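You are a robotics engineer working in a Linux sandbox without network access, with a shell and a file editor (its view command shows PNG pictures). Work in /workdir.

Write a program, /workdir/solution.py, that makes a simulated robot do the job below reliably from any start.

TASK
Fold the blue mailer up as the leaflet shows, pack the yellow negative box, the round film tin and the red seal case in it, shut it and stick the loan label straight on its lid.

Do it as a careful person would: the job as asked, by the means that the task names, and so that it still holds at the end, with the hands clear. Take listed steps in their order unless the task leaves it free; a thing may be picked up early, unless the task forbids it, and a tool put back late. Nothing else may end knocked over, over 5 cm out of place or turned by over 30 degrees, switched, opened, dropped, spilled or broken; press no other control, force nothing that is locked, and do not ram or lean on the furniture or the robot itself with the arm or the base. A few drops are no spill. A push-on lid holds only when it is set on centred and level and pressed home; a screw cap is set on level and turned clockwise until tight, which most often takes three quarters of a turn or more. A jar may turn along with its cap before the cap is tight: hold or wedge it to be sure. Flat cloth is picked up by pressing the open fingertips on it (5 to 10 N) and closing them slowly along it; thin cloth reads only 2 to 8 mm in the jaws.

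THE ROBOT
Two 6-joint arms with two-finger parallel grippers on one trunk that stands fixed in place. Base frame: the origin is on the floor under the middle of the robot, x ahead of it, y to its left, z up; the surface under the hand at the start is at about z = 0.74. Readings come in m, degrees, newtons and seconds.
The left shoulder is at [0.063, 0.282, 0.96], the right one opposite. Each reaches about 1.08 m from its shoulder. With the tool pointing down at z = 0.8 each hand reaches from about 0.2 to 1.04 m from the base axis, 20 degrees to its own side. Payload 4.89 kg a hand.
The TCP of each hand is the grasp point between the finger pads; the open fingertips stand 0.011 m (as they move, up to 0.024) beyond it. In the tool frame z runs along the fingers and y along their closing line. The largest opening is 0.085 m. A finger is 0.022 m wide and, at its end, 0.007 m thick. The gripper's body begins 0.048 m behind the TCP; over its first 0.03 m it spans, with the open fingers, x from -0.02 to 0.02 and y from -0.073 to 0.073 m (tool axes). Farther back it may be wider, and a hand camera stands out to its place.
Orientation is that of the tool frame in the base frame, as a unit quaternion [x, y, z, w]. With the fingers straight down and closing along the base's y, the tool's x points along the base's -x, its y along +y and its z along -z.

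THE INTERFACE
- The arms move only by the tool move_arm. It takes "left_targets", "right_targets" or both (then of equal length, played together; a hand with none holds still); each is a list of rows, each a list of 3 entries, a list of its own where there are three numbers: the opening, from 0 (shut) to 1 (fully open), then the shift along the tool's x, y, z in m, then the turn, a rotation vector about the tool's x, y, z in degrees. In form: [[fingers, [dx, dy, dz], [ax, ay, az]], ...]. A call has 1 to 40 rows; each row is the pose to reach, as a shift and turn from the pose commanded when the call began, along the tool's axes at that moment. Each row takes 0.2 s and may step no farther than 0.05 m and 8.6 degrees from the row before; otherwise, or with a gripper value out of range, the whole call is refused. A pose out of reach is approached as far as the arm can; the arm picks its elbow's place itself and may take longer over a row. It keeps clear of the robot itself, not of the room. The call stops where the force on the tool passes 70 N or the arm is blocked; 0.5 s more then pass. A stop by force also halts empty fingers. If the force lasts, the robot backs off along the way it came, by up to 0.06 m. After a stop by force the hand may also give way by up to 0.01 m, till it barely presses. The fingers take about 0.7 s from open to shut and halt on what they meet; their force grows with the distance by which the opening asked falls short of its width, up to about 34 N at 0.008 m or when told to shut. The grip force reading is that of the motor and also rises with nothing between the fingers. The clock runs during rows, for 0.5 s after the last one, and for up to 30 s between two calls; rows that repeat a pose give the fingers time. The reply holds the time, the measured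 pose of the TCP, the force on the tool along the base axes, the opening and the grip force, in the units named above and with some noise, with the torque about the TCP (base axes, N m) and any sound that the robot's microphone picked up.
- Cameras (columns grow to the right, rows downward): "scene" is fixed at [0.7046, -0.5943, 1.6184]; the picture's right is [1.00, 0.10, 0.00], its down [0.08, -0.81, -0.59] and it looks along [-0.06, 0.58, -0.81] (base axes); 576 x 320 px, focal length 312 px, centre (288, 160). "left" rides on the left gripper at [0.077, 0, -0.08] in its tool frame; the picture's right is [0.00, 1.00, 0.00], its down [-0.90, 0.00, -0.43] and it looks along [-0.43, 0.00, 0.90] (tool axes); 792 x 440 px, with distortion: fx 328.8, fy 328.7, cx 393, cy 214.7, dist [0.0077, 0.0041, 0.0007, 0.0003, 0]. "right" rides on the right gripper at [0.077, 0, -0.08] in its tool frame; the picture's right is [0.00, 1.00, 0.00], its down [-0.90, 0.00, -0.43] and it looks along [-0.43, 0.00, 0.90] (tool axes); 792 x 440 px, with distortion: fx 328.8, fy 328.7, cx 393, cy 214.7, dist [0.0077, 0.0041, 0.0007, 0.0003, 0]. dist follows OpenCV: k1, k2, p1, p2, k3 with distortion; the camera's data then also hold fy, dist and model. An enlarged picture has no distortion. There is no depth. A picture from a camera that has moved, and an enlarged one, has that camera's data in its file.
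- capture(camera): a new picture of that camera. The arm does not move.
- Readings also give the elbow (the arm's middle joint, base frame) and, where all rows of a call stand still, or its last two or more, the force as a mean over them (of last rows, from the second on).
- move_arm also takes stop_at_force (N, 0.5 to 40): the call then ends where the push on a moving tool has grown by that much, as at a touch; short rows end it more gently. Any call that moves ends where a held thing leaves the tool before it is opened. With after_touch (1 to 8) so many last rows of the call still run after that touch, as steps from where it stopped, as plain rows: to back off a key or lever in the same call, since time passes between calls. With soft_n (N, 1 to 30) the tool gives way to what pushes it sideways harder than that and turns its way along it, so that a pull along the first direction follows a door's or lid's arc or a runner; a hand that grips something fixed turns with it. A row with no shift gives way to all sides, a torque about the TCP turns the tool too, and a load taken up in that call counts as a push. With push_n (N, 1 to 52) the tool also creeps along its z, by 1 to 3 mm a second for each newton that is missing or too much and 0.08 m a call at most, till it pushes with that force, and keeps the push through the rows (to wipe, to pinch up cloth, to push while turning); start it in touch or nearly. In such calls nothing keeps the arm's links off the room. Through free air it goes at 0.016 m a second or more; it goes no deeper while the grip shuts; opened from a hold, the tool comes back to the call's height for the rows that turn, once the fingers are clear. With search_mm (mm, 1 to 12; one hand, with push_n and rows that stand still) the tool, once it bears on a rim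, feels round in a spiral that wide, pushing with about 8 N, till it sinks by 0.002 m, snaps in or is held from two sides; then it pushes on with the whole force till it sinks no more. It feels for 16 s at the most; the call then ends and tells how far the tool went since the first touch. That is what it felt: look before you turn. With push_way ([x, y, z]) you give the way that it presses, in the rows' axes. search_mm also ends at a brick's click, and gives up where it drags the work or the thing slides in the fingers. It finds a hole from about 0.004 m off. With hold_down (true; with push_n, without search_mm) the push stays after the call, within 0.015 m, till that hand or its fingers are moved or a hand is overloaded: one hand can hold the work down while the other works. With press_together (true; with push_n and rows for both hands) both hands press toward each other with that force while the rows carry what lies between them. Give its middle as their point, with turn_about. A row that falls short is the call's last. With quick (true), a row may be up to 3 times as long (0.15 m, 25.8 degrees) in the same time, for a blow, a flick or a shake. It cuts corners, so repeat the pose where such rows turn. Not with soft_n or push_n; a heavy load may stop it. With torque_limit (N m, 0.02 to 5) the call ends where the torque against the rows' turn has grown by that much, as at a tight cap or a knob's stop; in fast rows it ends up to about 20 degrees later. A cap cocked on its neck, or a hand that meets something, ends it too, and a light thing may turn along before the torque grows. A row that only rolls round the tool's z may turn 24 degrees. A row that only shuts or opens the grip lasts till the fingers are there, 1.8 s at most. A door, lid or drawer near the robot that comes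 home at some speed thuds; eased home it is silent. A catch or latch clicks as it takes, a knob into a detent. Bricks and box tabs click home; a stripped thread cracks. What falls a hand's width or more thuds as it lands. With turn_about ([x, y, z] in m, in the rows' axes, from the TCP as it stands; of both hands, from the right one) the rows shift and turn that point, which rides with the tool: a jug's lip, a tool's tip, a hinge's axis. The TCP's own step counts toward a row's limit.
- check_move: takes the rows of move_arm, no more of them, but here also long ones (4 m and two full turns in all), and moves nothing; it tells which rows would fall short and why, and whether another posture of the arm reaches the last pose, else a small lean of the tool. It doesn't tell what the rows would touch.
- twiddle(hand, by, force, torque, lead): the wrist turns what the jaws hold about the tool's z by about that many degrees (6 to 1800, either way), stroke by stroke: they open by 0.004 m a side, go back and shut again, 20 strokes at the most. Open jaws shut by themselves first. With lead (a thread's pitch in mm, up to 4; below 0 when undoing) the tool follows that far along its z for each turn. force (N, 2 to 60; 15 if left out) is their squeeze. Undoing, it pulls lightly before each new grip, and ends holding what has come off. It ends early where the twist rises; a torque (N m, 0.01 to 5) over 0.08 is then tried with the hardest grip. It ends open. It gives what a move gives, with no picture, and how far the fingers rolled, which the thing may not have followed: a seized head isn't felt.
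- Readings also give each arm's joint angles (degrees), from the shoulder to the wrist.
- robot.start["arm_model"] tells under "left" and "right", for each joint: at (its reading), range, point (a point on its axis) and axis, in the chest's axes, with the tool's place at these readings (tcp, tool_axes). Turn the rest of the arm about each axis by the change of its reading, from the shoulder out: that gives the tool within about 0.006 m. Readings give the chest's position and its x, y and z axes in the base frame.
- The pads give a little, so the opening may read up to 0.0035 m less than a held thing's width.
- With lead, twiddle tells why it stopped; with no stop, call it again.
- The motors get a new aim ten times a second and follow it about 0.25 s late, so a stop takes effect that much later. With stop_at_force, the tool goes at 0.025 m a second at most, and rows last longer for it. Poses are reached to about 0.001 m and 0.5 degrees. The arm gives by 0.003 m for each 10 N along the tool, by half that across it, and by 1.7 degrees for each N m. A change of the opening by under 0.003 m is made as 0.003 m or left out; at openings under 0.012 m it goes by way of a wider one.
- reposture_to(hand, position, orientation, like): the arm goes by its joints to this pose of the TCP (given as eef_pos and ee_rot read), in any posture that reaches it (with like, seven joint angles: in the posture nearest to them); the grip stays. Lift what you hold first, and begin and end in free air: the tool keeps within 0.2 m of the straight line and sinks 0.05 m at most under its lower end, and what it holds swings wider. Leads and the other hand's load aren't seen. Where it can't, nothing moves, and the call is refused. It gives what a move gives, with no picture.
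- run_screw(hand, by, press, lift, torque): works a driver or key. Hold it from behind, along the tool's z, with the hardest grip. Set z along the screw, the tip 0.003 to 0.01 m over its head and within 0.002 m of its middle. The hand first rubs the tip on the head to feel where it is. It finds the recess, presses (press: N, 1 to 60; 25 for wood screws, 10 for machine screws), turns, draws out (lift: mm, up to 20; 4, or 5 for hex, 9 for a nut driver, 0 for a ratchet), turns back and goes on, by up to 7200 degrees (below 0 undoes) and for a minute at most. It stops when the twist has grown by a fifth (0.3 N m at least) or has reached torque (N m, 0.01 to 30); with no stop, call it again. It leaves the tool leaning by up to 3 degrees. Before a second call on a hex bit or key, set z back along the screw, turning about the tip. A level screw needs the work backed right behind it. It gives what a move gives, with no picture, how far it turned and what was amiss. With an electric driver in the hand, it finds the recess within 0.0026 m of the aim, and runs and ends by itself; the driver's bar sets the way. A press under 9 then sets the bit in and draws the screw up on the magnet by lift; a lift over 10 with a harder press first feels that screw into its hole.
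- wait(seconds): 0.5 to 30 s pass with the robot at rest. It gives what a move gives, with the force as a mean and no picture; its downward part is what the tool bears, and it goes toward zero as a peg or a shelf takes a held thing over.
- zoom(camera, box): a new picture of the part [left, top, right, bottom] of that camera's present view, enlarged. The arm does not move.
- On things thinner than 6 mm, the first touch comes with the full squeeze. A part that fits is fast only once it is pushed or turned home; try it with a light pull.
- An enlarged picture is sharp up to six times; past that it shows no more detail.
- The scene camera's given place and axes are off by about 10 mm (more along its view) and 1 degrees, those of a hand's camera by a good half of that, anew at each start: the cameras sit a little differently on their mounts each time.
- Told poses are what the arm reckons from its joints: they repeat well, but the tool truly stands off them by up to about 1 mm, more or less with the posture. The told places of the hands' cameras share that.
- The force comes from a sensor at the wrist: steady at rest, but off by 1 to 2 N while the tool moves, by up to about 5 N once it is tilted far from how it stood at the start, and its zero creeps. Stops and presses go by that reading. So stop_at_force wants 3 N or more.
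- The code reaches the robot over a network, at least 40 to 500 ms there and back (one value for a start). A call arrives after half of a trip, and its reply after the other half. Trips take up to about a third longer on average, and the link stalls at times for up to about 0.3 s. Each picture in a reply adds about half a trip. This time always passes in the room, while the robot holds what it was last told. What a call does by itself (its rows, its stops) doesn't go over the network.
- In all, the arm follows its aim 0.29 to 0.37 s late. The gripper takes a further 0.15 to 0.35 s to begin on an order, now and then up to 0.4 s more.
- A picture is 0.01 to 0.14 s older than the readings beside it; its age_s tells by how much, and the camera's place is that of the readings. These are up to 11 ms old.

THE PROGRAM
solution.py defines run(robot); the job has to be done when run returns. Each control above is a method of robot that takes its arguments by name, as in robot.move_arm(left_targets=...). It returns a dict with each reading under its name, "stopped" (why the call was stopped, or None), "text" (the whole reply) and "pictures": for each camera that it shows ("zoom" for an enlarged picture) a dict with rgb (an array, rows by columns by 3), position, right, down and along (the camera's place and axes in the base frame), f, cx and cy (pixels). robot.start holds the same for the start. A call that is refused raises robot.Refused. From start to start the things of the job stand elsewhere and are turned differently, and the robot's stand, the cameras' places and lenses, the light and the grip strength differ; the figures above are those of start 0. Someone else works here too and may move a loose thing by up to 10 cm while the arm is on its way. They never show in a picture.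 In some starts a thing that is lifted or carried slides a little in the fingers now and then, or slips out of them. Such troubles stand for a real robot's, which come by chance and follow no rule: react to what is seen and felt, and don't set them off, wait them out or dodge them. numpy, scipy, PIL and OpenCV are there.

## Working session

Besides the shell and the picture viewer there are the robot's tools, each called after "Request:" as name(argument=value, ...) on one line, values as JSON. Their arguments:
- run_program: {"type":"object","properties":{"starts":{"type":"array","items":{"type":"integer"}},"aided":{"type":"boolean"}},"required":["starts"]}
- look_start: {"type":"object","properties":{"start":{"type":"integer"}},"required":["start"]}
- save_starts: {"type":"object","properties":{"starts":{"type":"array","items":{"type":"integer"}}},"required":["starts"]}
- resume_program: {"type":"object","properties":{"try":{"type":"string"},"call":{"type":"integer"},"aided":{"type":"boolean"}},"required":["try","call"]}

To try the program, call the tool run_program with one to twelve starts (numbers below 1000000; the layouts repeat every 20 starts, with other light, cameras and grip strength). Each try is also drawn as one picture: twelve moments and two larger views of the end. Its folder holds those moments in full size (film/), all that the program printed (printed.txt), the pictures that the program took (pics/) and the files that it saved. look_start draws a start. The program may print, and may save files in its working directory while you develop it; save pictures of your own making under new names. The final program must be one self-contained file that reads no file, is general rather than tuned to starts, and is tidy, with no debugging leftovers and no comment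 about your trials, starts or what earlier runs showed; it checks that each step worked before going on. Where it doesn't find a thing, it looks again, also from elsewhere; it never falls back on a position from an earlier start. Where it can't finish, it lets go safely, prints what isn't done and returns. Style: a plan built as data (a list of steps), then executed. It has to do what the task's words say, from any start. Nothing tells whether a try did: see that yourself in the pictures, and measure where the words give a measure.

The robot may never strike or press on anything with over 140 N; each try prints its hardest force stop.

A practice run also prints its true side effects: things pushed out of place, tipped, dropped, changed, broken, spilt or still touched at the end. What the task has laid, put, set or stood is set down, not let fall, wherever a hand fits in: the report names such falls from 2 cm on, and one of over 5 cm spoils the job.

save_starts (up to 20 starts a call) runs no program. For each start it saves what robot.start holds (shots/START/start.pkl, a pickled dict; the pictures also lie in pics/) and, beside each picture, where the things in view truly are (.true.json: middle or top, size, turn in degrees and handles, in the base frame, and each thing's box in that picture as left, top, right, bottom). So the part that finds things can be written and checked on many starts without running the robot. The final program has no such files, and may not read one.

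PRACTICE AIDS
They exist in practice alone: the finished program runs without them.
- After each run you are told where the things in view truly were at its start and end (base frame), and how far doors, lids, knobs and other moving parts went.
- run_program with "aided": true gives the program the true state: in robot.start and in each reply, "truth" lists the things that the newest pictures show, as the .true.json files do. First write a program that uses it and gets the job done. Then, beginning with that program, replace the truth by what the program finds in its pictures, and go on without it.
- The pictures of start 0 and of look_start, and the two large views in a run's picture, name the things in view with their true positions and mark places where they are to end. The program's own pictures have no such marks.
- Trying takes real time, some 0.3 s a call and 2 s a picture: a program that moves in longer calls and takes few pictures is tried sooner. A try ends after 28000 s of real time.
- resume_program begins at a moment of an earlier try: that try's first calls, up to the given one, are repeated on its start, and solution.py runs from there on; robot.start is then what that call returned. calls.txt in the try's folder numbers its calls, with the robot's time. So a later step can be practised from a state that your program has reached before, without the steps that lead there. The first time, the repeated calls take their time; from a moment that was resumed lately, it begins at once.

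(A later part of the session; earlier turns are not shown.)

```bash
cd /workdir; cat src/4_job.py src/6_plan.py
```

```text
# ------------------------------------------------------------------------------------------- what is known of the job

PARKED = looking((-20, 0, 60), 440, 270, 38)
LOOKOUTS = ((640, 330), (760, 300), (500, 330), (640, 480), (640, 80))


class Job:
    """The arms, the cameras and all that they have found."""

    def __init__(self, robot):
        self.robot, self.rig = robot, Rig(robot)
        self.mounts = {hand: np.zeros(6) for hand in HANDS}
        self.mailer = self.tray = self.feeder = self.depth = None
        self.views, self.finished = [], set()

    def view(self, hand, holding=False):
        picture = self.robot.capture(camera=hand)['pictures'][hand]
        return View(hand, picture, self.rig.width(hand) / FULL_OPENING, self.mounts[hand], holding)

    def park(self):
        """Both hands go up beside the mailer, from where their cameras see all of it."""
        x, y, yaw = self.mailer.place
        self.rig.glide({hand: Frame(x, y, np.clip(yaw, -15, 15), mirror=hand == 'left')(PARKED) for hand in HANDS})

    def look(self, expected):
        """Finds the mailer anew, after a step that should have left its place and creases as in `expected`."""
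        for _ in range(2):
            self.park()
            self.views = [self.view(hand) for hand in HANDS]
            before = self.mailer
            self.mailer, fit = track(self.views, before, expected)
            if fit >= GOOD_FIT and np.linalg.norm(self.mailer.place - before.place) < 150:
                return
        raise Hitch('the mailer is not to be made out')

    def confirm(self, hand):
        """Makes sure, on the way to the mailer, that it still stands where it was seen."""
        view = self.view(hand)
        expected = cv2.dilate(drawn(view, self.mailer.solids()), np.ones((41, 41))) > 0
        seen = (blue_evidence(view) > .5) & view.clear
        if (seen & ~expected).sum() > .04 * seen.sum() + 1500:
            raise Hitch('the mailer has been moved')

    def search(self, hand, finder, height, last=None):
        """Looks for a thing where it was last seen and then all over that hand's side, and then from straight above."""
        sign = 1 if hand == 'left' else -1
        spots = [(x, sign * y) for x, y in LOOKOUTS]
        for x, y in ([last.origin[:2]] if last else []) + spots:
            found = Frame(x, y, 0, height)
            for distance, radius in ((430, 260), (330, 60)):
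                self.rig.glide({hand: looking(found.origin, distance, 180 - 50 * sign, 8)})
                found = finder([self.view(hand)], found.origin, radius)
                if not found:
                    break
            else:
                return found
        raise Hitch('a thing is not to be found')

    def obstacles(self):
        """What stands beside the mailer, as (frame, middle, half size, height)."""
        return [(self.tray, vec(0, 0), vec(76, 126), 24), (self.feeder, vec(24, 0), vec(70, 60), 76)]

    def retreat(self):
        """Lets go of the mailer and lifts the hands clear."""
        for hand in HANDS:
            if self.rig.width(hand) > 1.5 and self.rig.grip(hand) > 5:
                self.rig.play({hand: self.rig.aim[hand]._replace(g=min(1., self.rig.width(hand) / FULL_OPENING + .2))}, settle=4)
        for hand in HANDS:
            pose = self.rig.measured(hand)
            if pose.p[2] < TABLE + 250:
                back = shifted(pose, -25 * pose.R[:, 2])
                self.rig.play({hand: [back, shifted(back, (TABLE + 275 - back.p[2]) * UP)]}, step=15)


def survey(job, attempt):
    """Finds the flat mailer, the tray and the label, and checks the cameras' mounts against the mailer's outline."""
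    job.mounts = {hand: np.zeros(6) for hand in HANDS}
    x = (640, 520, 760)[attempt % 3]
    job.rig.glide({'left': looking((x, 210, TABLE), 500, 180, 5), 'right': looking((x, -210, TABLE), 500, 180, 5)})
    views = [job.view(hand) for hand in HANDS]
    job.mailer = find_blank(views)
    if not job.mailer:
        raise Hitch('the mailer is not to be found')
    job.park()
    mailer, mounts, fit = calibrate(views + [job.view(hand) for hand in HANDS], job.mailer)
    if fit < .7:
        job.mailer = None
        raise Hitch('the pictures of the mailer disagree')
    job.mailer, job.mounts = mailer, mounts
    job.tray = job.search('left', lambda views, *where: locate(views, FELT, *where), TABLE + 5)
    job.feeder = job.search('right', locate_label, FEEDER_TOP)
    ends = mailer.frame()(low_points(mailer))[:, 0]
    job.depth = min(ends.min(), job.tray(np.c_[rectangle(150, 250), np.zeros(4)])[:, 0].min()), ends.max()
    job.finished.add('survey')


# ------------------------------------------------------------------------------------------------------- making room

# What a step needs: the points that the hands sweep, the farthest point they work at, and the least and greatest x.
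Room = namedtuple('Room', 'swept farthest xs')
ARM_BASES = np.array([(60, 420), (60, -420)])
REACH = 890
ON_FLOOR = against((-8, 55, BOARD), lean(90, 20, 90))


def low_points(mailer):
    places = folded(mailer.bends)
    points = np.vstack([PRISMS[name].marks[::2] @ places[name][0].T + places[name][1] for name in PANELS])
    flat = np.unique(np.round(points[points[:, 2] < 85] / 20), axis=0, return_index=True)[1]
    corners = np.vstack([PRISMS[name].corners @ places[name][0].T + places[name][1] for name in PANELS])
    points = np.vstack([points[points[:, 2] < 85][flat], corners[(corners[:, 2] < 85)][::1]])
    return points[np.linalg.norm(points[:, :2], axis=1) > 100]


def set_out(places, points):
    """The x and y in the room of points of the mailer's frame, for each of many places of the mailer."""
    turn = np.radians(places[:, 2:])
    return (places[:, :1] + np.cos(turn) * points[:, 0] - np.sin(turn) * points[:, 1],
            places[:, 1:2] + np.sin(turn) * points[:, 0] + np.cos(turn) * points[:, 1])


def clearance(job, places, points):
    least = np.full(len(places), 100.)
    for frame, middle, half, height in job.obstacles():
        x, y = set_out(places, points[points[:, 2] < height + 8])
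        x, y = x - frame.origin[0], y - frame.origin[1]
        along = abs(x * cos(frame.yaw) + y * sin(frame.yaw) - middle[0]) - half[0]
        across = abs(y * cos(frame.yaw) - x * sin(frame.yaw) - middle[1]) - half[1]
        gaps = np.hypot(along.clip(0), across.clip(0)) + np.maximum(along, across).clip(None, 0)
        least = np.minimum(least, gaps.min(1, initial=100))
    return least


def shortfall(job, places, room, margin):
    """By how much the mailer at these places lacks what a step needs, with `margin` to spare."""
    points = np.vstack([low_points(job.mailer), np.reshape(room.swept, (-1, 3))])
    x, y = set_out(places, np.array([*rectangle(123, 217), room.farthest]))
    reach = np.hypot(x[:, 4:] - ARM_BASES[:, 0], y[:, 4:] - ARM_BASES[:, 1]).min(1)
    lacks = (3 - clearance(job, places, points), job.depth[0] - 10 - x[:, :4].min(1), x[:, 4] - job.depth[1] - 50,
             reach - REACH, room.xs[0] - places[:, 0], places[:, 0] - room.xs[1], 4 * (abs(places[:, 2]) - 15))
    return sum((lack + margin).clip(0) for lack in lacks)


def best_place(job, rooms):
    """A place that the mailer can be dragged straight to, which suits the first of `rooms` and if possible the later ones."""
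    now = job.mailer.place
    places = np.stack(np.meshgrid(np.arange(440, 700, 8.), np.arange(-220, 240, 5.), np.arange(-12, 13, 3.)), -1).reshape(-1, 3)
    cost = 20 * shortfall(job, places, rooms[0], 4) + 3 * shortfall(job, places, rooms[0], 14)
    cost += abs(places[:, 2]) + .05 * abs(places[:, 0] - 580) + .03 * np.linalg.norm(places - now, axis=1)
    order = np.argsort(cost)[:3000]
    places, cost = places[order], cost[order]
    for room in rooms[1:]:
        cost += np.minimum(shortfall(job, places, room, 6), 25)
    points = low_points(job.mailer)
    free = min(clearance(job, now[None], points)[0], 5)
    for share in np.linspace(.1, 1, 10):
        cost += 30 * (free - clearance(job, now + share * (places - now), points)).clip(0)
    return places[cost.argmin()]


def drag(job, goal):
    """Slides the mailer over the table under two fingers."""
    rig, start = job.rig, job.mailer.place
    pose = shifted(ON_FLOOR, (RIM - BOARD) * UP * (job.mailer['lid'] > 80))
    heights = dict.fromkeys(HANDS, 0.)

    def both(places, *offsets):
        return {hand: [Frame(*place, mirror=hand == 'right')(shifted(pose, vec(*offset) + heights[hand] * UP))
                       for place in places for offset in offsets] for hand in HANDS}
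    rig.glide(both([start], (-25, 25, 90)))
    job.confirm('left')
    rig.glide(both([start], (-5, 5, 20), (0, 0, 6)), step=20)
    for hand in HANDS:
        heights[hand] = rig.feel(hand, -14 * UP).p[2] - TABLE - pose.p[2]
    rig.go(both([start], (0, 0, -4)), settle=1)
    rig.go(both(np.linspace(start, goal, 9)[1:], (0, 0, -4)), step=10, settle=1)
    rig.glide(both([goal], (0, 0, 12), (-25, 25, 90)), step=20)


def make_room(job, rooms):
    for _ in range(4):
        if not shortfall(job, job.mailer.place[None], rooms[0], 0)[0]:
            return
        goal = best_place(job, rooms)
        if np.linalg.norm(goal - job.mailer.place) < 5:
            return
        drag(job, goal)
        job.look(dict(zip(Mailer.PLACE, goal)))


# -------------------------------------------------------------------------------------------------------------- plan

def sided(side, points):
    return [(x, y if side == 'R' else -y, z) for x, y, z in points]


def ear_room(side):
    return Room(sided(side, [(x, -250, 60) for x in (40, 90, 140)]), (230, 0), (500, 650))


def roll_room(side):
    return Room(sided(side, [(x, y, z) for x in (-16, 16) for y, z in ((-266, 0), (-312, 75))]), (150, 0), (500, 660))


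WALL_ROOM = Room([], (310, 0), (500, 650))
PACK_ROOM = Room([(x, 195, 0) for x in (-20, 30, 80, 130)], (150, 0), (500, 660))
LID_ROOM = Room([], (150, 0), (500, 660))
LABEL_ROOM = Room([], (70, 0), (570, 680))


def bent(**least):
    return lambda job: all(job.mailer[name] >= angle for name, angle in least.items())


def slid(item, job):
    place = packed(job, item)
    return place is not None and (place[1] - item.end) * np.sign(item.end) > -4


def label_straight(job):
    error = label_on_lid(job, job.views)
    return error is not None and abs(error[2]) < 5 and abs(error[0]) < 13 and abs(error[1]) < 22


# A step is tried till it is done; `expected` is how it should leave the creases.
Step = namedtuple('Step', 'name do done room expected')
PLAN = [
    Step('find the mailer, the tray and the label', survey, lambda job: 'survey' in job.finished, None, {}),
    Step('fold the back wall up', fold_back, bent(back=68), WALL_ROOM,
         {'back': 79, 'lid': -13, 'flap': 25, 'Lback ear': -25, 'Rback ear': -25}),
    Step('fold the front wall up', fold_front, bent(front=72), LID_ROOM, {'front': 85, 'Lfront ear': -30, 'Rfront ear': -30}),
    *(Step(f'fold the {name} ears in', partial(fold_ears, side), bent(**{side + 'front ear': EAR_IN, side + 'back ear': EAR_IN}),
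           ear_room(side), {'front': 80, 'back': 75, side + 'front ear': 88, side + 'back ear': 86})
      for name, side in (('right', 'R'), ('left', 'L'))),
    Step('stand the front and back walls upright', square_walls, bent(front=UPRIGHT, back=UPRIGHT, lid=-8), LID_ROOM,
         {'front': 86, 'back': 85, 'lid': 2}),
    *(Step(f'roll the {name} wall in', partial(roll_side, side), lambda job, side=side: side + 'tabs' in job.finished and job.mailer.rolled(side),
           roll_room(side), {'front': 88, 'back': 88, side + 'outer': 90, side + 'top': 88, side + 'inner': 92})
      for name, side in (('left', 'L'), ('right', 'R'))),
    *(step for item in ITEMS for step in (
        Step(f'pack the {item.name}', partial(pack, item), lambda job, item=item: packed(job, item) is not None, PACK_ROOM, {}),
        Step(f'slide the {item.name} to its end', partial(slide, item), partial(slid, item), None, {}))[:2 if item.end else 1]),
    *(Step(f'fold the {name} wing in', partial(fold_wing, side), bent(**{side + 'wing': 82}), None, {side + 'wing': 90, 'lid': 0})
      for name, side in (('right', 'R'), ('left', 'L'))),
    Step('fold the flap in', fold_flap, bent(flap=52), None, {'lid': 2, 'flap': 64}),
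    Step('shut the lid', shut_lid, bent(lid=86), None, {'lid': 91, 'flap': 89}),
    Step('lay the label on the lid', lay_label, lambda job: label_on_lid(job, job.views) is not None, LABEL_ROOM, {}),
    Step('press the label on', press_label, lambda job: 'pressed' in job.finished and label_straight(job), None, {}),
]
TRIES = 4


def carry_out(job, step, later):
    """Tries a step till a look shows that it is done; gives whether it is."""
    for attempt in range(TRIES):
        if step.done(job):
            return True
        try:
            if step.room:
                make_room(job, [step.room] + [other.room for other in later if other.room][:3])
            step.do(job, attempt)
        except (Hitch, job.robot.Refused) as hitch:
            print(f'Hitch in "{step.name}": {hitch}')
            job.retreat()
        if job.mailer:
            job.look(step.expected)
    return step.done(job)


def run(robot):
    job = Job(robot)
    for k, step in enumerate(PLAN):
        try:
            done = carry_out(job, step, PLAN[k + 1:])
        except (Hitch, robot.Refused) as hitch:
            print(f'Gave up: {hitch}')
            job.retreat()
            done = False
        if not done:
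            print('Not done: ' + '; '.join(step.name for step in PLAN[k:]))
            return
    print('All done.')
```

```bash
cd /workdir; cat src/5_steps.py
```

```text
# ------------------------------------------------------------------------------------------------ folding the walls

BESIDE = tip_at((-40, -210, 160), DOWN)
GENTLE = 35
SQUARE = {'front': 86, 'back': 86}


def catch_edge(work, pose, out, level=None):
    """Brings a finger, just off the table, against a panel's free edge. `pose` is where that should be and `out` points
    away from the edge. The height is felt on the table, or at the pose `level`. Gives the pose at the touch."""
    near = shifted(pose, 8 * out)
    probe = level or near
    work.glide([shifted(probe, 40 * UP), shifted(probe, 6 * UP)], step=25)
    height = work.feel(-12 * UP).p[2] - probe.p[2] + .5
    if level:
        work.go([shifted(level, 20 * UP), shifted(near, 20 * UP), shifted(near, 6 * UP)], step=25)
    work.go(shifted(near, height * UP), step=3, settle=1)
    return work.feel(-18 * out, step=1)


def pry(work, name, pose, out, edge, preload, level=None):
    """Lifts a flat panel's edge by friction till it stays up, and gets the fingertip below it; gives the pose there."""
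    if work.bend(name) > 20:
        work.glide([shifted(pose, 8 * out + 90 * UP), shifted(pose, 8 * out + 5 * UP)], step=25)
        return pose
    pose = catch_edge(work, pose, out, level)
    if work.bend(name) < 8:
        work.go([shifted(pose, edge(angle, preload)) for angle in (0, 0, 2, 4, *range(6, 40, 3))], step=3, settle=1)
        work.glide([shifted(pose, edge(39) + 14 * out), shifted(pose, 8 * out + 25 * UP), shifted(pose, 8 * out + .5 * UP)], step=15)
        pose = shifted(work.feel(-22 * out, step=1.5), 2 * out)
    return pose


def nearer_side(job):
    return 'L' if job.mailer.frame()(vec(300, 0, 0))[1] > 20 else 'R'


def raise_lid(work):
    """Stands the flap up, pinches it and swings the lid and the back wall up by it."""
    y, out, R = -40, vec(1, 0, 0), lean(0, 4, 270)
    bends = {name: work.bend(name) for name in ('back', 'lid', 'flap')}

    def edge(angle, preload=0):
        return spot('flap', (300 - preload, y, 0), {'flap': angle})[0] - vec(300, y, 0)

    def pinching(back, g=0., lid=0):
        R = lean(180, max(0, back - 60) * .55, 270)
        return tip_at(spot('lid', (244, y, BOARD / 2), {'back': back, 'lid': lid})[0] - 26 * R[:, 2], R, g)
    if sum(bends.values()) < 40:
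        pose = pry(work, 'flap', pad_at((300, y, 0), R, 1., out), out, edge, 7)
        work.go([shifted(pose, edge(angle) - vec(3 * (angle < 70), 0, 10 + .4 * max(0, angle - 45)))
                 for angle in (12, 18, 24, 30, 37, 45, 55, 65, 75, 82, 90)], step=6)
        work.go([shifted(pinching(0, g), (BOARD / 2 - FULL_OPENING / 2 * g) * out) for g in (.8, .6, .4, .2)], step=5)
        start = 0
    else:
        start, around = bends['back'], pinching(bends['back'], 1., bends['lid'])
        work.glide([shifted(around, 80 * UP), around], step=20)
    work.go(pinching(start), step=5, settle=4)
    if work.rig.width(work.hand) < 1.5:
        raise Hitch('the flap is not between the fingers')
    work.go([pinching(back) for back in (10, 20, 35, 50, 65, 80, 95, 105, 115) if back > start], step=12, settle=1, carrying=True)
    work.go([pinching(back) for back in (100, 85, 70, 55)], step=20)
    work.go(pinching(55, .7), settle=3)
    work.glide([shifted(pinching(55, .7), 50 * UP), tip_at((215, y, 230), lean(0, 0, 225))])


def fold_back(job, attempt):
    """Card springs back, so the wall is pressed far past upright."""
    work = Work(job, nearer_side(job))
    work.hold(against((-40, 0, BOARD), lean(170, 32, 90)))
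    if work.bend('back') < 35:
        raise_lid(work)
    else:
        work.glide([tip_at((130, -240, 270), DOWN), tip_at((240, -200, 250), DOWN)])
    work.glide([tip_at((240, -50, 230), DOWN), tip_at((235, -50, 150), DOWN)])
    work.go([pushing('back', 61.5 + r, -55, lean(0, by), {'back': angle}) for angle, r, by in (
        (55, 185, 5), (75, 175, 15), (90, 160, 25), (97, 120, 30), (102, 80, 30), (105, 52, 30), (115, 50, 30), (130, 48, 30),
        (140, 48, 25), (150, 50, 25), (160, 52, 25), (168 + 2 * attempt, 52, 25))], step=10, settle=1, limit=GENTLE)
    work.go([pushing('back', 110, -40, lean(0, 30), {'back': angle}) for angle in (140, 120, 100)]
            + [tip_at((130, -100, 80), lean(0, 15))], step=12)
    work.glide([tip_at((150, -230, 130), DOWN), tip_at((20, -240, 200), DOWN)])
    work.release()


def fold_front(job, attempt):
    work = Work(job)
    y, out = -32, vec(-1, 0, 0)

    def edge(angle, preload=0):
        return spot('front', (-124.3 + preload, y, 0), {'front': angle})[0] - vec(-124.3, y, 0)

    def pressing(angle, y=-75, by=25):
        return pushing('front', -113, y, lean(215, by, 200), {'front': angle})
    work.hold(against((27, -10, BOARD), lean(108, 30, 165)))
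    work.go([BESIDE, tip_at((-100, -110, 110), DOWN)])
    pose = pry(work, 'front', against((-124.3, y, 0), DOWN, out), out, edge, 11, against((-52, -80, BOARD), DOWN))
    work.go([shifted(pose, edge(angle) - 4 * out - 10 * UP) for angle in (12, 18, 24, 30, 37, 45, 55, 65)], step=6)
    work.go([pressing(80, -45, 10), pressing(100, -60, 20)] + [pressing(angle) for angle in (120, 135, 148, 158, 167 + attempt)],
            step=8, settle=1, limit=GENTLE)
    work.go([pressing(angle) for angle in (150, 130, 110, 90, 70)], step=12)
    work.glide([tip_at((-110, -120, 100), DOWN), BESIDE])
    work.release()


def fold_ears(side, job, attempt):
    work = Work(job, side)

    def front_ear(angle):
        return pushing('Rfront ear', -80, -150, DOWN, {**SQUARE, 'Rfront ear': angle})
    work.hold(ON_FLOOR)
    work.go(BESIDE)
    if work.bend('front ear') < EAR_IN:
        work.glide([shifted(front_ear(-50), 70 * UP), front_ear(-50)], step=25)
        work.go([front_ear(angle) for angle in (-15, 15, 45, 70, 90, 110, 130, 145, 160, 175)], step=10, settle=1, limit=GENTLE)
        work.go([front_ear(angle) for angle in (150, 120, 90, 60)] + [shifted(front_ear(60), 70 * UP)], step=15)
    if work.bend('back ear') < EAR_IN:
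        sweep = [pushing('Rback ear', 86, -150, lean(*tilt), {**SQUARE, 'Rback ear': angle}) for angle, *tilt in (
            (-40, 290, 36, 285), (-15, 285, 36, 280), (15, 268, 35, 265), (45, 240, 30, 215), (70, 225, 26, 205),
            (90, 215, 24, 200), (110, 208, 25, 195), (130, 200, 26, 190), (145, 195, 28, 190), (160, 195, 30, 190),
            (175, 195, 30, 190))]
        work.glide([shifted(sweep[0], vec(-60, -50, 70)), shifted(sweep[0], vec(0, -40, 25)), sweep[0]], step=25)
        work.go(sweep[1:], step=10, settle=1, limit=GENTLE)
        work.go([sweep[8], sweep[6], sweep[4], shifted(sweep[4], vec(-20, -40, 70))], step=15)
    work.glide(BESIDE)
    work.release()


def square_walls(job, attempt):
    """Folding the ears tips the front and back walls outward; the side walls only close over them if they stand."""
    work = Work(job)

    def front(angle):
        return pushing('front', -115, -50, DOWN, {'front': angle})

    def back(angle, r, by):
        return pushing('back', 61.5 + r, -55, lean(0, by), {'back': angle})
    work.hold(ON_FLOOR)
    if work.bend('front') < UPRIGHT + 1:
        work.glide([BESIDE, shifted(front(60), 70 * UP), front(60)], step=30)
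        work.go([front(85), front(96 + 2 * attempt)], step=6, settle=1, limit=12)
        work.go([front(60), shifted(front(60), 70 * UP), BESIDE], step=20)
    if work.bend('back') < UPRIGHT + 1 or work.bend('lid') < -6:
        work.glide([tip_at((40, -245, 220), DOWN), tip_at((230, -220, 220), DOWN), tip_at((235, -55, 200), DOWN), back(50, 185, 5)])
        work.go([back(60, 175, 10), back(72, 160, 20), back(82, 140, 25), back(88, 120, 25), back(97 + 2 * attempt, 110, 25)],
                step=8, settle=1, limit=14)
        work.glide([back(70, 110, 25), tip_at((170, -240, 150), DOWN), tip_at((20, -245, 180), DOWN)], step=30)
    work.release()


def roll_side(side, job, attempt):
    """Stands the outer wall up, rolls the inner one over the ears, and presses its tabs into the floor's slots."""
    work = Work(job, side)
    rig, out, rest = work.rig, vec(0, -1, 0), vec(0, -240, 0)

    def edge(outer, inner, preload=0):
        return spot('Rinner', rest - preload * out, {'Router': outer, 'Rtop': inner / 2, 'Rinner': inner / 2})[0] - rest

    def rolling(outer, inner, g, x, by):
        point, normal = spot('Rinner', (x, -220, 0), {'Router': outer, 'Rtop': .3 * inner, 'Rinner': .7 * inner})
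        return one_against(point, lean(180, by), normal, g, -out)

    def astride(g, z):
        return tip_at((15, -111 + FULL_OPENING / 2 * max(g, .14), z), lean(180, 35), g)
    work.hold(ON_FLOOR)
    work.go(BESIDE._replace(g=1.))
    if work.bend('outer') + work.bend('top') + work.bend('inner') < 14:
        pose = catch_edge(work, pad_at(rest, lean(270, 4), 1., out), out)
        work.go([shifted(pose, edge(0, angle, 7 + attempt)) for angle in (0, 0, 2, 4, 6, 9, 12, *range(15, 66, 5))], step=3, settle=1)
        work.glide([shifted(pose, edge(0, 65) + 20 * out), shifted(pose, 80 * UP)], step=20)
    under = tip_at(rest + 10 * out, DOWN)
    work.glide([shifted(under, 3 * out + 90 * UP), shifted(under, 3 * out + 90 * UP), shifted(under, 3 * out + 6 * UP)], step=20)
    work.go([shifted(under, edge(*angles) - 20 * UP) for angles in ((0, 26), (0, 30), (2, 42), (6, 52), (12, 55), (20, 55), (30, 55))]
            + [rolling(*stage) for stage in ((45, 55, 0, 4, 8), (60, 55, 0, 9, 16), (75, 55, .35, 14, 26), (90, 55, .7, 15, 35),
                                             (90, 80, .7, 15, 35), (90, 100, .7, 15, 35), (90, 120, .7, 15, 35))], step=8, settle=1)
    work.release()
    for g, z in ((.55, 44), (.45, 36), (.35, 30), (.25, 26), (.16, 24), (.115, 20)):
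        work.go(astride(g, z), step=5, settle=2)
    rig.clicked = False
    for z in range(13, -10, -3):
        if not rig.clicked:
            work.go(astride(.115, z), step=2, settle=1)
    work.go(astride(.115, 13))
    work.go(astride(.115, 13)._replace(g=.3), settle=3)
    work.glide([shifted(astride(.115, 13), 90 * UP, .3), BESIDE], step=25)
    if rig.clicked:
        job.finished.add(side + 'tabs')


EAR_IN = 72
UPRIGHT = 83.5

# ----------------------------------------------------------------------------------------------------------- packing

# `spot` is where a thing is set down; from there it is slid along to `end`, where the hand has no room.
Item = namedtuple('Item', 'name look packed_look width height spot end')
ITEMS = (Item('yellow negative box', YELLOW_BOX, YELLOW_BOX, 48, 17, (1.5, -30), -66),
         Item('round film tin', TIN, TIN_STICKER, 56, 17, (24, 30), 63),
         Item('red seal case', RED_CASE, RED_CASE, 46, 16, (-8, 2), None))
GRIP = lean(180, 20)
CARRY = 88


def packed(job, item):
    """Where the thing lies in the mailer, as (x, y, yaw) in the mailer's frame, or None."""
    frame = job.mailer.frame()
    found = locate(job.views, item.packed_look, frame(vec(0, 50 * (item.look is TIN), BOARD + item.height)), 90 - 40 * (item.look is TIN))
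    if found:
        x, y, _ = frame.local(found.origin)
        if abs(x) < 45 and abs(y) < 85:
            return vec(x, y, wrap(found.yaw - frame.yaw, 180))
    return None


def pick(job, item):
    """Takes the thing across its width and lifts it; gives the poses at which it was gripped and to which it was lifted."""
    rig = job.rig
    found = job.search('left', lambda views, *where: locate(views, item.look, *where), TABLE + 5 + item.height, job.tray)
    bearing = job.tray.yaw if item.look is TIN else found.yaw
    for _ in range(3):
        place = Frame(*found.origin[:2], wrap(bearing + 50, 180) - 50, TABLE + 5)
        grip = place(against((0, 0, 2.5), GRIP, g=item.width / FULL_OPENING))._replace(g=(item.width + 16) / FULL_OPENING)
        rig.glide({'left': shifted(grip, CARRY * UP)})
        found, before = locate([job.view('left', holding=True)], item.look, found.origin, 130), found
        if not found:
            raise Hitch(f'the {item.name} is out of sight')
        if np.linalg.norm(found.origin - before.origin) < 6:
            break
        bearing = bearing if item.look is TIN else found.yaw
    rig.go({'left': shifted(grip, 30 * UP)}, step=20)
    rig.go({'left': grip}, step=5, limit=10)
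    rig.fingers('left', (item.width - 9) / FULL_OPENING)
    if abs(rig.width('left') - item.width) > 4:
        raise Hitch(f'the {item.name} is not gripped right')
    rig.rise('left', CARRY, step=15, carrying=True)
    return rig.aim['left']


def set_down(rig, item, drop):
    """Lowers what the left hand holds till it rests, about `drop` further down; gives how much higher than that it was."""
    start = rig.aim['left'].p[2]
    rig.go({'left': shifted(rig.aim['left'], -min(15, drop) * UP)}, step=10, carrying=True)
    return rig.feel('left', -(drop - 5) * UP, step=4, force=4.5, carrying=True).p[2] - (start - drop)


def let_go(rig, item):
    rig.go({'left': shifted(rig.aim['left'], .5 * UP, (item.width + 7) / FULL_OPENING)}, settle=3)
    rig.rise('left', CARRY, step=15)


def pack(item, job, attempt):
    rig, frame = job.rig, job.mailer.frame()
    lifted = pick(job, item)
    over = frame(against((*item.spot, BOARD + 2.5 + CARRY), GRIP, g=item.width / FULL_OPENING))._replace(g=lifted.g)
    aside = shifted(over, frame.R @ vec(-20, 250 - item.spot[1], 0))
    try:
        rig.glide({'left': [aside, over]}, step=25, carrying=True)
        job.mailer, fit = track([job.view('right')], job.mailer, {})
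        frame = job.mailer.frame()
        goal = frame(vec(*item.spot, BOARD + item.height + CARRY))
        held = locate([job.view('left', holding=True)], item.packed_look, goal, 30)
        if not held or np.linalg.norm(held.origin - goal) > 14:
            raise Hitch(f'the {item.name} has slipped, or the mailer has been moved')
        rig.glide({'left': shifted(rig.aim['left'], goal - held.origin)}, carrying=True)
        if set_down(rig, item, CARRY) > 8 + 12 * (attempt > 1):
            raise Hitch(f'the {item.name} does not reach the floor')
    except Hitch:
        if abs(rig.width('left') - item.width) < 4:
            rig.go({'left': [over, aside, lifted]}, step=20)
            set_down(rig, item, CARRY)
            let_go(rig, item)
        raise
    let_go(rig, item)
    rig.glide({'left': shifted(aside, 60 * UP)})


def slide(item, job, attempt):
    """Pushes the thing to its end of the mailer with the shut fingers."""
    work = Work(job, 'L')
    x, y, _ = packed(job, item)
    way = np.sign(item.end)

    def behind(middle, z):
        return against((x, way * (item.width / 2 + 10) - middle, z), GRIP)
    start, end = y - 6 * way, item.end
    work.glide([tip_at((-20, -200, 160), GRIP), behind(start, 100)])
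    work.go(behind(start, 30), step=20)
    work.go(behind(start, 7), step=5, limit=8)
    work.go([behind(end, 7), behind(end, 7), behind(end - 5 * way, 7)], step=6)
    work.glide([behind(end - 5 * way, 100), tip_at((-20, -200, 160), GRIP)], step=25)


# ---------------------------------------------------------------------------------------------------------- shutting

ON_RIM = tip_at((10, 114, RIM + 2), lean(90, 18, 90))


def fold_wing(side, job, attempt):
    """The lid's own crease is the weaker one, so the helper holds the lid by its flap and bears down on it."""
    work = Work(job, side)
    bends = {name: work.bend(name) for name in ('back', 'lid', 'flap')}
    R = lean(180, np.clip(sum(bends.values()) - 90, 0, 35), 90) @ turn_y(-20)
    pinch = tip_at(spot('flap', (276, 35, BOARD / 2), bends)[0], R)

    def off(distance):
        return shifted(pinch, -distance * R[:, 2], .6)

    def wing(angle, toward):
        return pushing('Rwing', 195, -139, lean(toward, 30), {**bends, 'Rwing': angle})
    work.glide(tip_at((0, -235, 200), DOWN), [shifted(off(80), vec(0, 80, 0)), off(70)])
    job.confirm(work.hand)
    work.glide(helper=off(0), step=20)
    work.go(helper=pinch, settle=4)
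    if work.rig.width(work.helper) < 1.5:
        raise Hitch('the flap is not between the fingers')
    work.rig.bear(work.helper, 20)
    work.glide([shifted(wing(-25, 300), vec(0, -50, 0)), wing(-25, 300)], step=25)
    work.go([wing(*stage) for stage in ((0, 300), (15, 300), (30, 300), (45, 295), (60, 285), (75, 270), (90, 250), (105, 230),
                                        (120, 215), (135, 205), (150, 195), (165, 190), (178, 190))], step=10, settle=1, limit=20)
    work.glide([wing(150, 195), wing(120, 215), wing(90, 250), wing(65, 270), tip_at((0, -235, 200), DOWN)], step=20)
    work.go(helper=pinch)
    work.go(helper=off(0), settle=3)
    work.glide(helper=[off(70), shifted(off(80), vec(0, 100, 0))], step=25)


def fold_flap(job, attempt):
    """Presses down on the flap's edge till its crease gives, and then on its face."""
    work = Work(job)
    back, lid, flap = (work.bend(name) for name in ('back', 'lid', 'flap'))

    def edge(angle):
        return against(spot('flap', (300, 30, BOARD / 2), {'back': back, 'lid': lid, 'flap': angle})[0] + 1.5 * UP, DOWN)
    work.hold(ON_RIM, 30, (-30, 60, 80))
    work.glide([shifted(edge(flap), vec(-40, -100, 40)), shifted(edge(flap), 20 * UP), shifted(edge(flap), 5 * UP)], step=25)
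    sweep = [edge(angle) for angle in np.linspace(flap, 80, 7)[1:]] + [
        pushing('flap', 244 + reach, 30, lean(200, by), {'back': back, 'lid': lid + more, 'flap': angle})
        for more, angle, reach, by in ((0, 92, 45, 5), (7, 102, 35, 10), (17, 110, 30, 15), (32, 114, 28, 20), (42, 116, 28, 24))]
    work.go(sweep, step=7, settle=1, limit=20)
    work.go(sweep[-2:3:-1], step=15)
    work.glide([shifted(sweep[4], 50 * UP), shifted(sweep[4], vec(-40, -120, 60))], step=25)
    work.release()


def shut_lid(job, attempt):
    """With one finger on the flap and one on the lid, steers the flap in behind the front wall; then presses the lid home."""
    work = Work(job)
    start = work.bend('lid')

    def steering(lid, flap, reach, opening=37):
        bends = {'back': 89, 'lid': lid, 'flap': flap}
        point, (fold, normal) = spot('flap', (244 + reach, 0, 0), bends)[0], spot('lid', (244, 0, 0), bends)
        by = max(-10, lid - 91 + math.degrees(math.asin(min(1, (fold - point) @ normal / opening))))
        return pad_at(point, lean(180, by, 270), opening / FULL_OPENING, vec(-1, 0, 0))

    def pressing(lid, by, opening):
        return pad_at(spot('lid', (212, 0, 0), {'back': 89, 'lid': lid})[0], lean(180, by, 270), opening / FULL_OPENING, vec(1, 0, 0))
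    work.hold(ON_RIM, 25, (-30, 60, 80))
    if start < 65:
        first = steering(start, work.bend('flap') - 4, 32)
        work.glide([shifted(first, vec(0, -100, 50)), shifted(first, 20 * UP), first], step=25)
        work.go([steering(max(lid, start), *rest) for lid, *rest in (
            (0, 95, 31), (5, 108, 30), (18, 110, 30), (30, 110, 30), (45, 110, 30), (58, 112, 29), (66, 112, 28), (72, 112, 26))],
            step=8, settle=1, limit=20)
        work.go([pressing(73, 22, 45), pressing(75, 10, 55)], step=5, settle=1, limit=20)
    else:
        work.glide(shifted(pressing(start, 0, 60), 40 * UP))
    work.go([pressing(80, 0, 60), pressing(86, -5, 60), pressing(95 + attempt, -5, 60)], step=5, settle=2, limit=20)
    work.rig.rise(work.hand, 80)
    work.release()


# --------------------------------------------------------------------------------------------------------- labelling

LABEL_SPOT = vec(2, -18, RIM)
CORNER = vec(-28, -52, 0)
BOND = -15.3  # from here on the label sticks to its backing


def holding_label(offset, by, g=0.):
    return tip_at(CORNER + vec(*offset), lean(180, by, 270), g)


def peel(job):
    """Takes the label by a corner and rolls it up off its backing, which takes far less force than pulling."""
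    rig = job.rig
    label = job.feeder = job.search('right', locate_label, FEEDER_TOP, job.feeder)
    rig.glide({'right': label(holding_label((-60, 0, 80), 45, .35))})
    again = locate([job.view('right', holding=True)], LABEL, label.origin, 40)
    if not again or np.linalg.norm(again.origin - label.origin) > 8:
        raise Hitch('the label has been moved')
    rig.glide({'right': label(holding_label((-42, 0, 3), 55, .35))}, step=25)
    rig.go({'right': label(holding_label((0, 0, 3), 55, .35))}, step=5, limit=8)
    rig.go({'right': label(holding_label((0, 0, 3), 55))}, settle=4)
    rig.go({'right': [label(holding_label((BOND - CORNER[0] - r * cos(angle), 0, r * sin(angle)), 90 - angle))
                      for angle, r in ((40, 12.5), (60, 12.5), (80, 12.5), (80, 24))]}, step=3, limit=10)
    rig.go({'right': label(holding_label((10, 0, 45), 40))}, step=5, limit=10)
    rig.glide({'right': label(holding_label((3, 0, 85), 70))}, step=10)


def label_on_lid(job, views):
    """How far the label lies off its place on the lid, as (x, y, yaw) in the mailer's frame, or None."""
    frame = job.mailer.frame()
    found = locate(views, LABEL, frame(LABEL_SPOT), 60)
    return found and vec(*(frame.local(found.origin) - LABEL_SPOT)[:2], wrap(found.yaw - frame.yaw, 180))


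def lay_label(job, attempt):
    """The label slides on the lid till it is pressed, so it is lined up by sight and only then tacked down."""
    rig = job.rig
    peel(job)
    frame = job.mailer.frame()
    rig.glide({'right': frame(holding_label(LABEL_SPOT + 85 * UP, 70)), 'left': frame(looking(LABEL_SPOT, 300, 90, 25))}, step=20)
    job.mailer, _ = track([job.view('left')], job.mailer, {})
    frame = job.mailer.frame()
    carrier = Frame(*frame(LABEL_SPOT)[:2], frame.yaw, TABLE + RIM)
    rig.glide({'right': [carrier(holding_label(z * UP, by)) for z, by in ((45, 70), (25, 70), (16, 63), (10, 55))]}, step=6)
    for _ in range(4):
        error = label_on_lid(job, [job.view('left')])
        if error is None:
            raise Hitch('the label is not over the lid')
        if np.linalg.norm(error[:2]) < 3.5 and abs(error[2]) < 1:
            break
        middle = frame(LABEL_SPOT + vec(*error[:2], 0))
        origin = frame(LABEL_SPOT) + turn_z(-error[2]) @ (carrier.origin - middle)
        rig.go({'right': carrier(holding_label(22 * UP, 65))}, step=6)
        carrier = Frame(*origin[:2], carrier.yaw - error[2], TABLE + RIM)
        rig.glide({'right': [carrier(holding_label(z * UP, by)) for z, by in ((22, 65), (10, 55))]}, step=6)
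    for x, y in ((13, 35), (23, -5)):
        tack = frame(against(LABEL_SPOT + vec(x, y, 0), lean(90, 25, 90)))
        rig.glide({'left': [shifted(tack, 35 * UP), shifted(tack, 8 * UP)]}, step=25)
        rig.feel('left', -18 * UP, force=8)
        if y > 0:
            rig.rise('left', 25)
    rig.bear('left', 10)
    rig.go({'right': carrier(holding_label(11 * UP, 55, .14))}, settle=3)
    rig.go({'right': [carrier(holding_label(offset, 55, .14)) for offset in ((-8, 0, 12), (-26, 0, 14), (-50, 0, 20))]}, step=5)
    rig.rise('left', 80)
    rig.glide({'right': carrier(holding_label((-50, -110, 130), 30))})


def press_label(job, attempt):
    """Dabs the label down from its middle outward; strokes would drag the mailer along."""
    work = Work(job)
    error = label_on_lid(job, job.views)
    label = Frame(*(LABEL_SPOT[:2] + error[:2]), error[2], RIM)
    spots = sorted(((x, y) for x in np.linspace(-35, 35, 5) for y in np.linspace(-52, 52, 9)), key=lambda at: math.hypot(*at))
    middle = label(tip_at((0, 0, 0), DOWN))
    work.glide([shifted(middle, 70 * UP), shifted(middle, 8 * UP)], step=25)
    level = work.feel(-16 * UP).p[2] - middle.p[2]
    work.go([label(tip_at((*at, level + z), DOWN)) for at in spots for z in (12, 12, -4, -4, -4, 12)], step=40)
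    work.rig.rise(work.hand, 80, step=25)
    job.finished.add('pressed')
```

```bash
cd /workdir; grep -n "def truth" -A32 dev/core.py; cat shots/6/pics/*scene*.true.json 2>/dev/null | head -c 2500; ls shots/6 shots/6/pics; cat runs/042_start19/calls.txt | head; ls runs/042_start19
```

```text
93:def truth(r): return {t['name']: t for t in r.get('truth', [])}
94-def angles(r): return {n.replace('blue mailer ', '').replace('right ','R').replace('left ','L').replace('wall','').replace('front ear','fear').replace('back ear','bear').replace('lid wing','wing').replace('tuck ','').replace(' ',''): t['now'] for n, t in sorted(truth(r).items()) if 'now' in t}
95-def true_frame(r):
96-    m = truth(r)['blue mailer']; return Frame(m['centre'][0]*1000, m['centre'][1]*1000, (m['yaw']+90+180) % 360-180)
97-def zoomat(robot, P, size=260):
98-    pic = robot.capture(camera='scene')['pictures']['scene'] if not hasattr(robot, '_sc') else robot._sc
99-    robot._sc = pic
100-    d = np.array(P)/1000-pic['position']; z = d@pic['along']
101-    u = pic['cx']+pic['f']*(d@pic['right'])/z; v = pic['cy']+pic['f']*(d@pic['down'])/z; w = pic['f']*size/1000/z
102-    return robot.zoom(camera='scene', box=[max(0, int(u-w)), max(0, int(v-w*.555)), min(576, int(u+w)), min(320, int(v+w*.555))])
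103-SEEN = {}
104-def state(robot, tag, cam='scene'):
105-    r = robot.capture(camera=cam); m = truth(r).get('blue mailer', {})
106-    A = angles(r); ch = {k: v for k, v in A.items() if abs(v-SEEN.get(k, 0)) > 0.9}; SEEN.update(ch)
107-    c = '%s %s %s' % (np.array(m.get('centre', [0]))*1000, m.get('yaw', -90)+90, m.get('tilt'))
108-    print(tag, c if c != SEEN.get('c') else '', ' '.join('%s %.0f' % kv for kv in ch.items())); SEEN['c'] = c
109-    return r
110-
111-def sym(p): return p+[(x, -y) for x, y in p[::-1]]
112-PANELS = {'base': (None, None, None, sym([(-61.5, 108.3), (61.5, 108.3)])),
113- 'front': ('base', (-61.5, 0), (-1, 0), sym([(-124.3, 105), (-61.5, 105)])),
114- 'back': ('base', (61.5, 0), (1, 0), sym([(61.5, 105), (124.5, 105)])),
115- 'lid': ('back', (124.5, 0), (1, 0), sym([(124.5, 98), (244, 98)])),
116- 'flap': ('lid', (244, 0), (1, 0), sym([(244, 92), (282, 92), (295, 86), (300, 73)]))}
117-for n, s in (('L', 1), ('R', -1)):
118-    m = lambda p: [(x, s*y) for x, y in p]
119-    PANELS[n+'fear'] = ('front', (0, s*104.7), (0, s), m([(-64, 104.7), (-64, 160), (-67, 162.7), (-107, 162.7), (-119.5, 138), (-122, 104.7)]))
120-    PANELS[n+'bear'] = ('back', (0, s*104.7), (0, s), m([(64, 104.7), (64, 160), (67, 162.7), (107, 162.7), (119.5, 138), (122, 104.7)]))
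121-    PANELS[n+'outer'] = ('base', (0, s*108.3), (0, s), m([(-62.5, 108.3), (-62.5, 171.4), (62.5, 171.4), (62.5, 108.3)]))
122-    PANELS[n+'top'] = (n+'outer', (0, s*171.4), (0, s), m([(-58, 171.4), (-58, 178), (58, 178), (58, 171.4)]))
123-    PANELS[n+'inner'] = (n+'top', (0, s*178), (0, s), m([(-58, 178), (-55.5, 240), (55.5, 240), (58, 178)]))
124-    PANELS[n+'wing'] = ('lid', (0, s*97.3), (0, s), m([(127, 97.3), (129, 108), (140, 123), (157, 138), (178, 151), (218, 151), (237, 97.3)]))
125-def hinged(name, A):
{"time_s": 0.0, "things": [{"name": "blue mailer", "centre": [0.654, -0.052, 0.741], "size": [0.216, 0.123, 0.003], "yaw": -94.0, "tilt": 0, "foot_top_z": [0.74, 0.743], "box": [257, 172, 340, 236]}, {"name": "yellow negative box", "centre": [0.72, 0.295, 0.753], "size": [0.105, 0.048, 0.017], "yaw": -90.0, "tilt": 0, "foot_top_z": [0.745, 0.762], "box": [248, 119, 276, 141]}, {"name": "blue mailer inside", "top": [0.658, -0.052, 0.743], "size": [0.172, 0.096], "yaw": -94.0}, {"name": "round film tin", "centre": [0.639, 0.295, 0.753], "size": [0.056, 0.056, 0.017], "yaw": -90.0, "tilt": 0, "foot_top_z": [0.745, 0.762], "box": [228, 129, 247, 142]}, {"name": "red seal case", "centre": [0.558, 0.295, 0.753], "size": [0.07, 0.046, 0.016], "yaw": -90.0, "tilt": 0, "foot_top_z": [0.745, 0.761], "box": [200, 133, 223, 151]}, {"name": "loan label", "centre": [0.679, -0.428, 0.815], "size": [0.114, 0.092, 0.0], "yaw": -93.0, "tilt": 0, "foot_top_z": [0.814, 0.816], "box": [370, 255, 455, 320]}, {"name": "blue mailer right outer wall", "centre": [0.645, -0.191, 0.741], "moves": "turns", "axis": [-1.0, 0.07, 0.0], "pivot": [0.647, -0.16, 0.741], "now": 0.0, "shut_open": [90.0, 0.0], "box": [290, 222, 354, 256]}, {"name": "blue mailer right wall top", "centre": [0.642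, -0.226, 0.741], "moves": "turns", "axis": [-1.0, 0.07, 0.0], "pivot": [0.643, -0.223, 0.741], "now": 0.0, "shut_open": [90.0, 0.0], "box": [304, 240, 354, 257]}, {"name": "blue mailer right back ear", "centre": [0.737, -0.19, 0.741], "handles": [[0.731, -0.212, 0.741]], "moves": "turns", "axis": [-1.0, 0.07, 0.0], "pivot": [0.741, -0.163, 0.741], "now": 0.0, "shut_open": [90.0, 0.0], "box": [340, 214, 369, 236]}, {"name": "blue mailer right inner wall", "centre": [0.64, -0.26, 0.741], "handles": [[0.639, -0.284, 0.741]], "moves": "turns", "axis": [-1.0, 0.07, 0.0], "pivot": [0.642, -0.229, 0.741], "now": 0.0, "shut_open": [90.0, 0.0], "box": [305, 242, 368, 278]}, {"name": "blue mailer right front ear", "centre": [0.554, -0.178, 0.741], "handles": [[0.556, -0.2, 0.741]], "moves": "turns", "axis": [-1.0, 0.07, 0.0], "pivot": [0.554, -0.15, 0.741], "now": -0.0, "shut_open": [90.0, 0.0], "box": [264, 236, 298, 259]}, {"name": "pine loan tray", "centre": [0.64, 0.295, 0.745], "size": [0.15, 0.25, 0.011], "yaw": -90.0, "tilt": 0, "foot_top_z": [0.74, 0.751], "box": [190, 118, 285, 161]}, {"name": "blue mailer back wall", "centre": [0.747, -0.058, 0.741], "moves": "turns", "axis": [-0.07, -1.0, 0.0], "pivot"shots/6:
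pics
start.pkl

shots/6/pics:
000_left.json
000_left.png
000_left.true.json
000_right.json
000_right.png
000_right.true.json
000_scene.json
000_scene.png
000_scene.true.json
1 2.4 s move_arm
2 2.5 s capture
3 2.7 s capture
4 6.2 s move_arm
5 6.4 s capture
6 6.6 s capture
7 9.1 s move_arm
8 9.2 s capture
9 9.4 s capture
calls.txt
film
film.png
log.pkl
pics
printed.txt
solution.py
```

```bash
cd /workdir; ls runs/042_start19/pics | head -20; cat runs/042_start19/pics/*1_left.json | head -30; python3 - <<'E'
import pickle, numpy as np, cv2
L=pickle.load(open('runs/042_start19/log.pkl','rb'))
print(type(L), len(L))
x=L[0] if isinstance(L,list) else None
print(type(x), [type(a) for a in x] if isinstance(x,(list,tuple)) else x.keys())
E
df -h /workdir | tail -1; du -sh runs; grep -n "^def \|^class " dev/model.py
```

```text
000_left.json
000_left.png
000_right.json
000_right.png
000_scene.json
000_scene.png
002_left.json
002_left.png
003_right.json
003_right.png
006_left.json
006_left.png
007_right.json
007_right.png
009_left.json
009_left.png
010_right.json
010_right.png
<class 'list'> 6
<class 'dict'> dict_keys(['tag', 'hand', 'pic', 'truth', 'pose'])
/dev/vda        252G  2.1G   80G   3% /
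575M	runs
5:def Rz(d): return Rot.from_euler('z', d, degrees=True).as_matrix()
6:def Ry(d): return Rot.from_euler('y', d, degrees=True).as_matrix()
7:def Rx(d): return Rot.from_euler('x', d, degrees=True).as_matrix()
8:def tiplen(g): return float(np.interp(g, [0, .25, .5, .75, 1], [23.6, 23.6, 22, 17.6, 10.6]))
9:def sym(p): return p+[(x, -y) for x, y in p[::-1]]
23:def frames(A):
30:def polys(A):
32:def polydist(P, poly):
39:def boxdist(P, A):
41:def prism(poly, hx, step=3):
50:def handpts(g):
66:def place(tip, R, g=0, off=(0, 0)):
68:def hand(pose):
72:def fk(h, q):
79:def ik(h, p, R, q=None):
87:def links(h, q):
91:def linkpts(h, q):
93:def report(tag, A, c=(0.6, 0, 0), q0={}, **H):
109:def draw(A, H, S=1.3):
118:def lean(toward, by, cam):cat: 'runs/042_start19/pics/*1_left.json': No such file or directory
```

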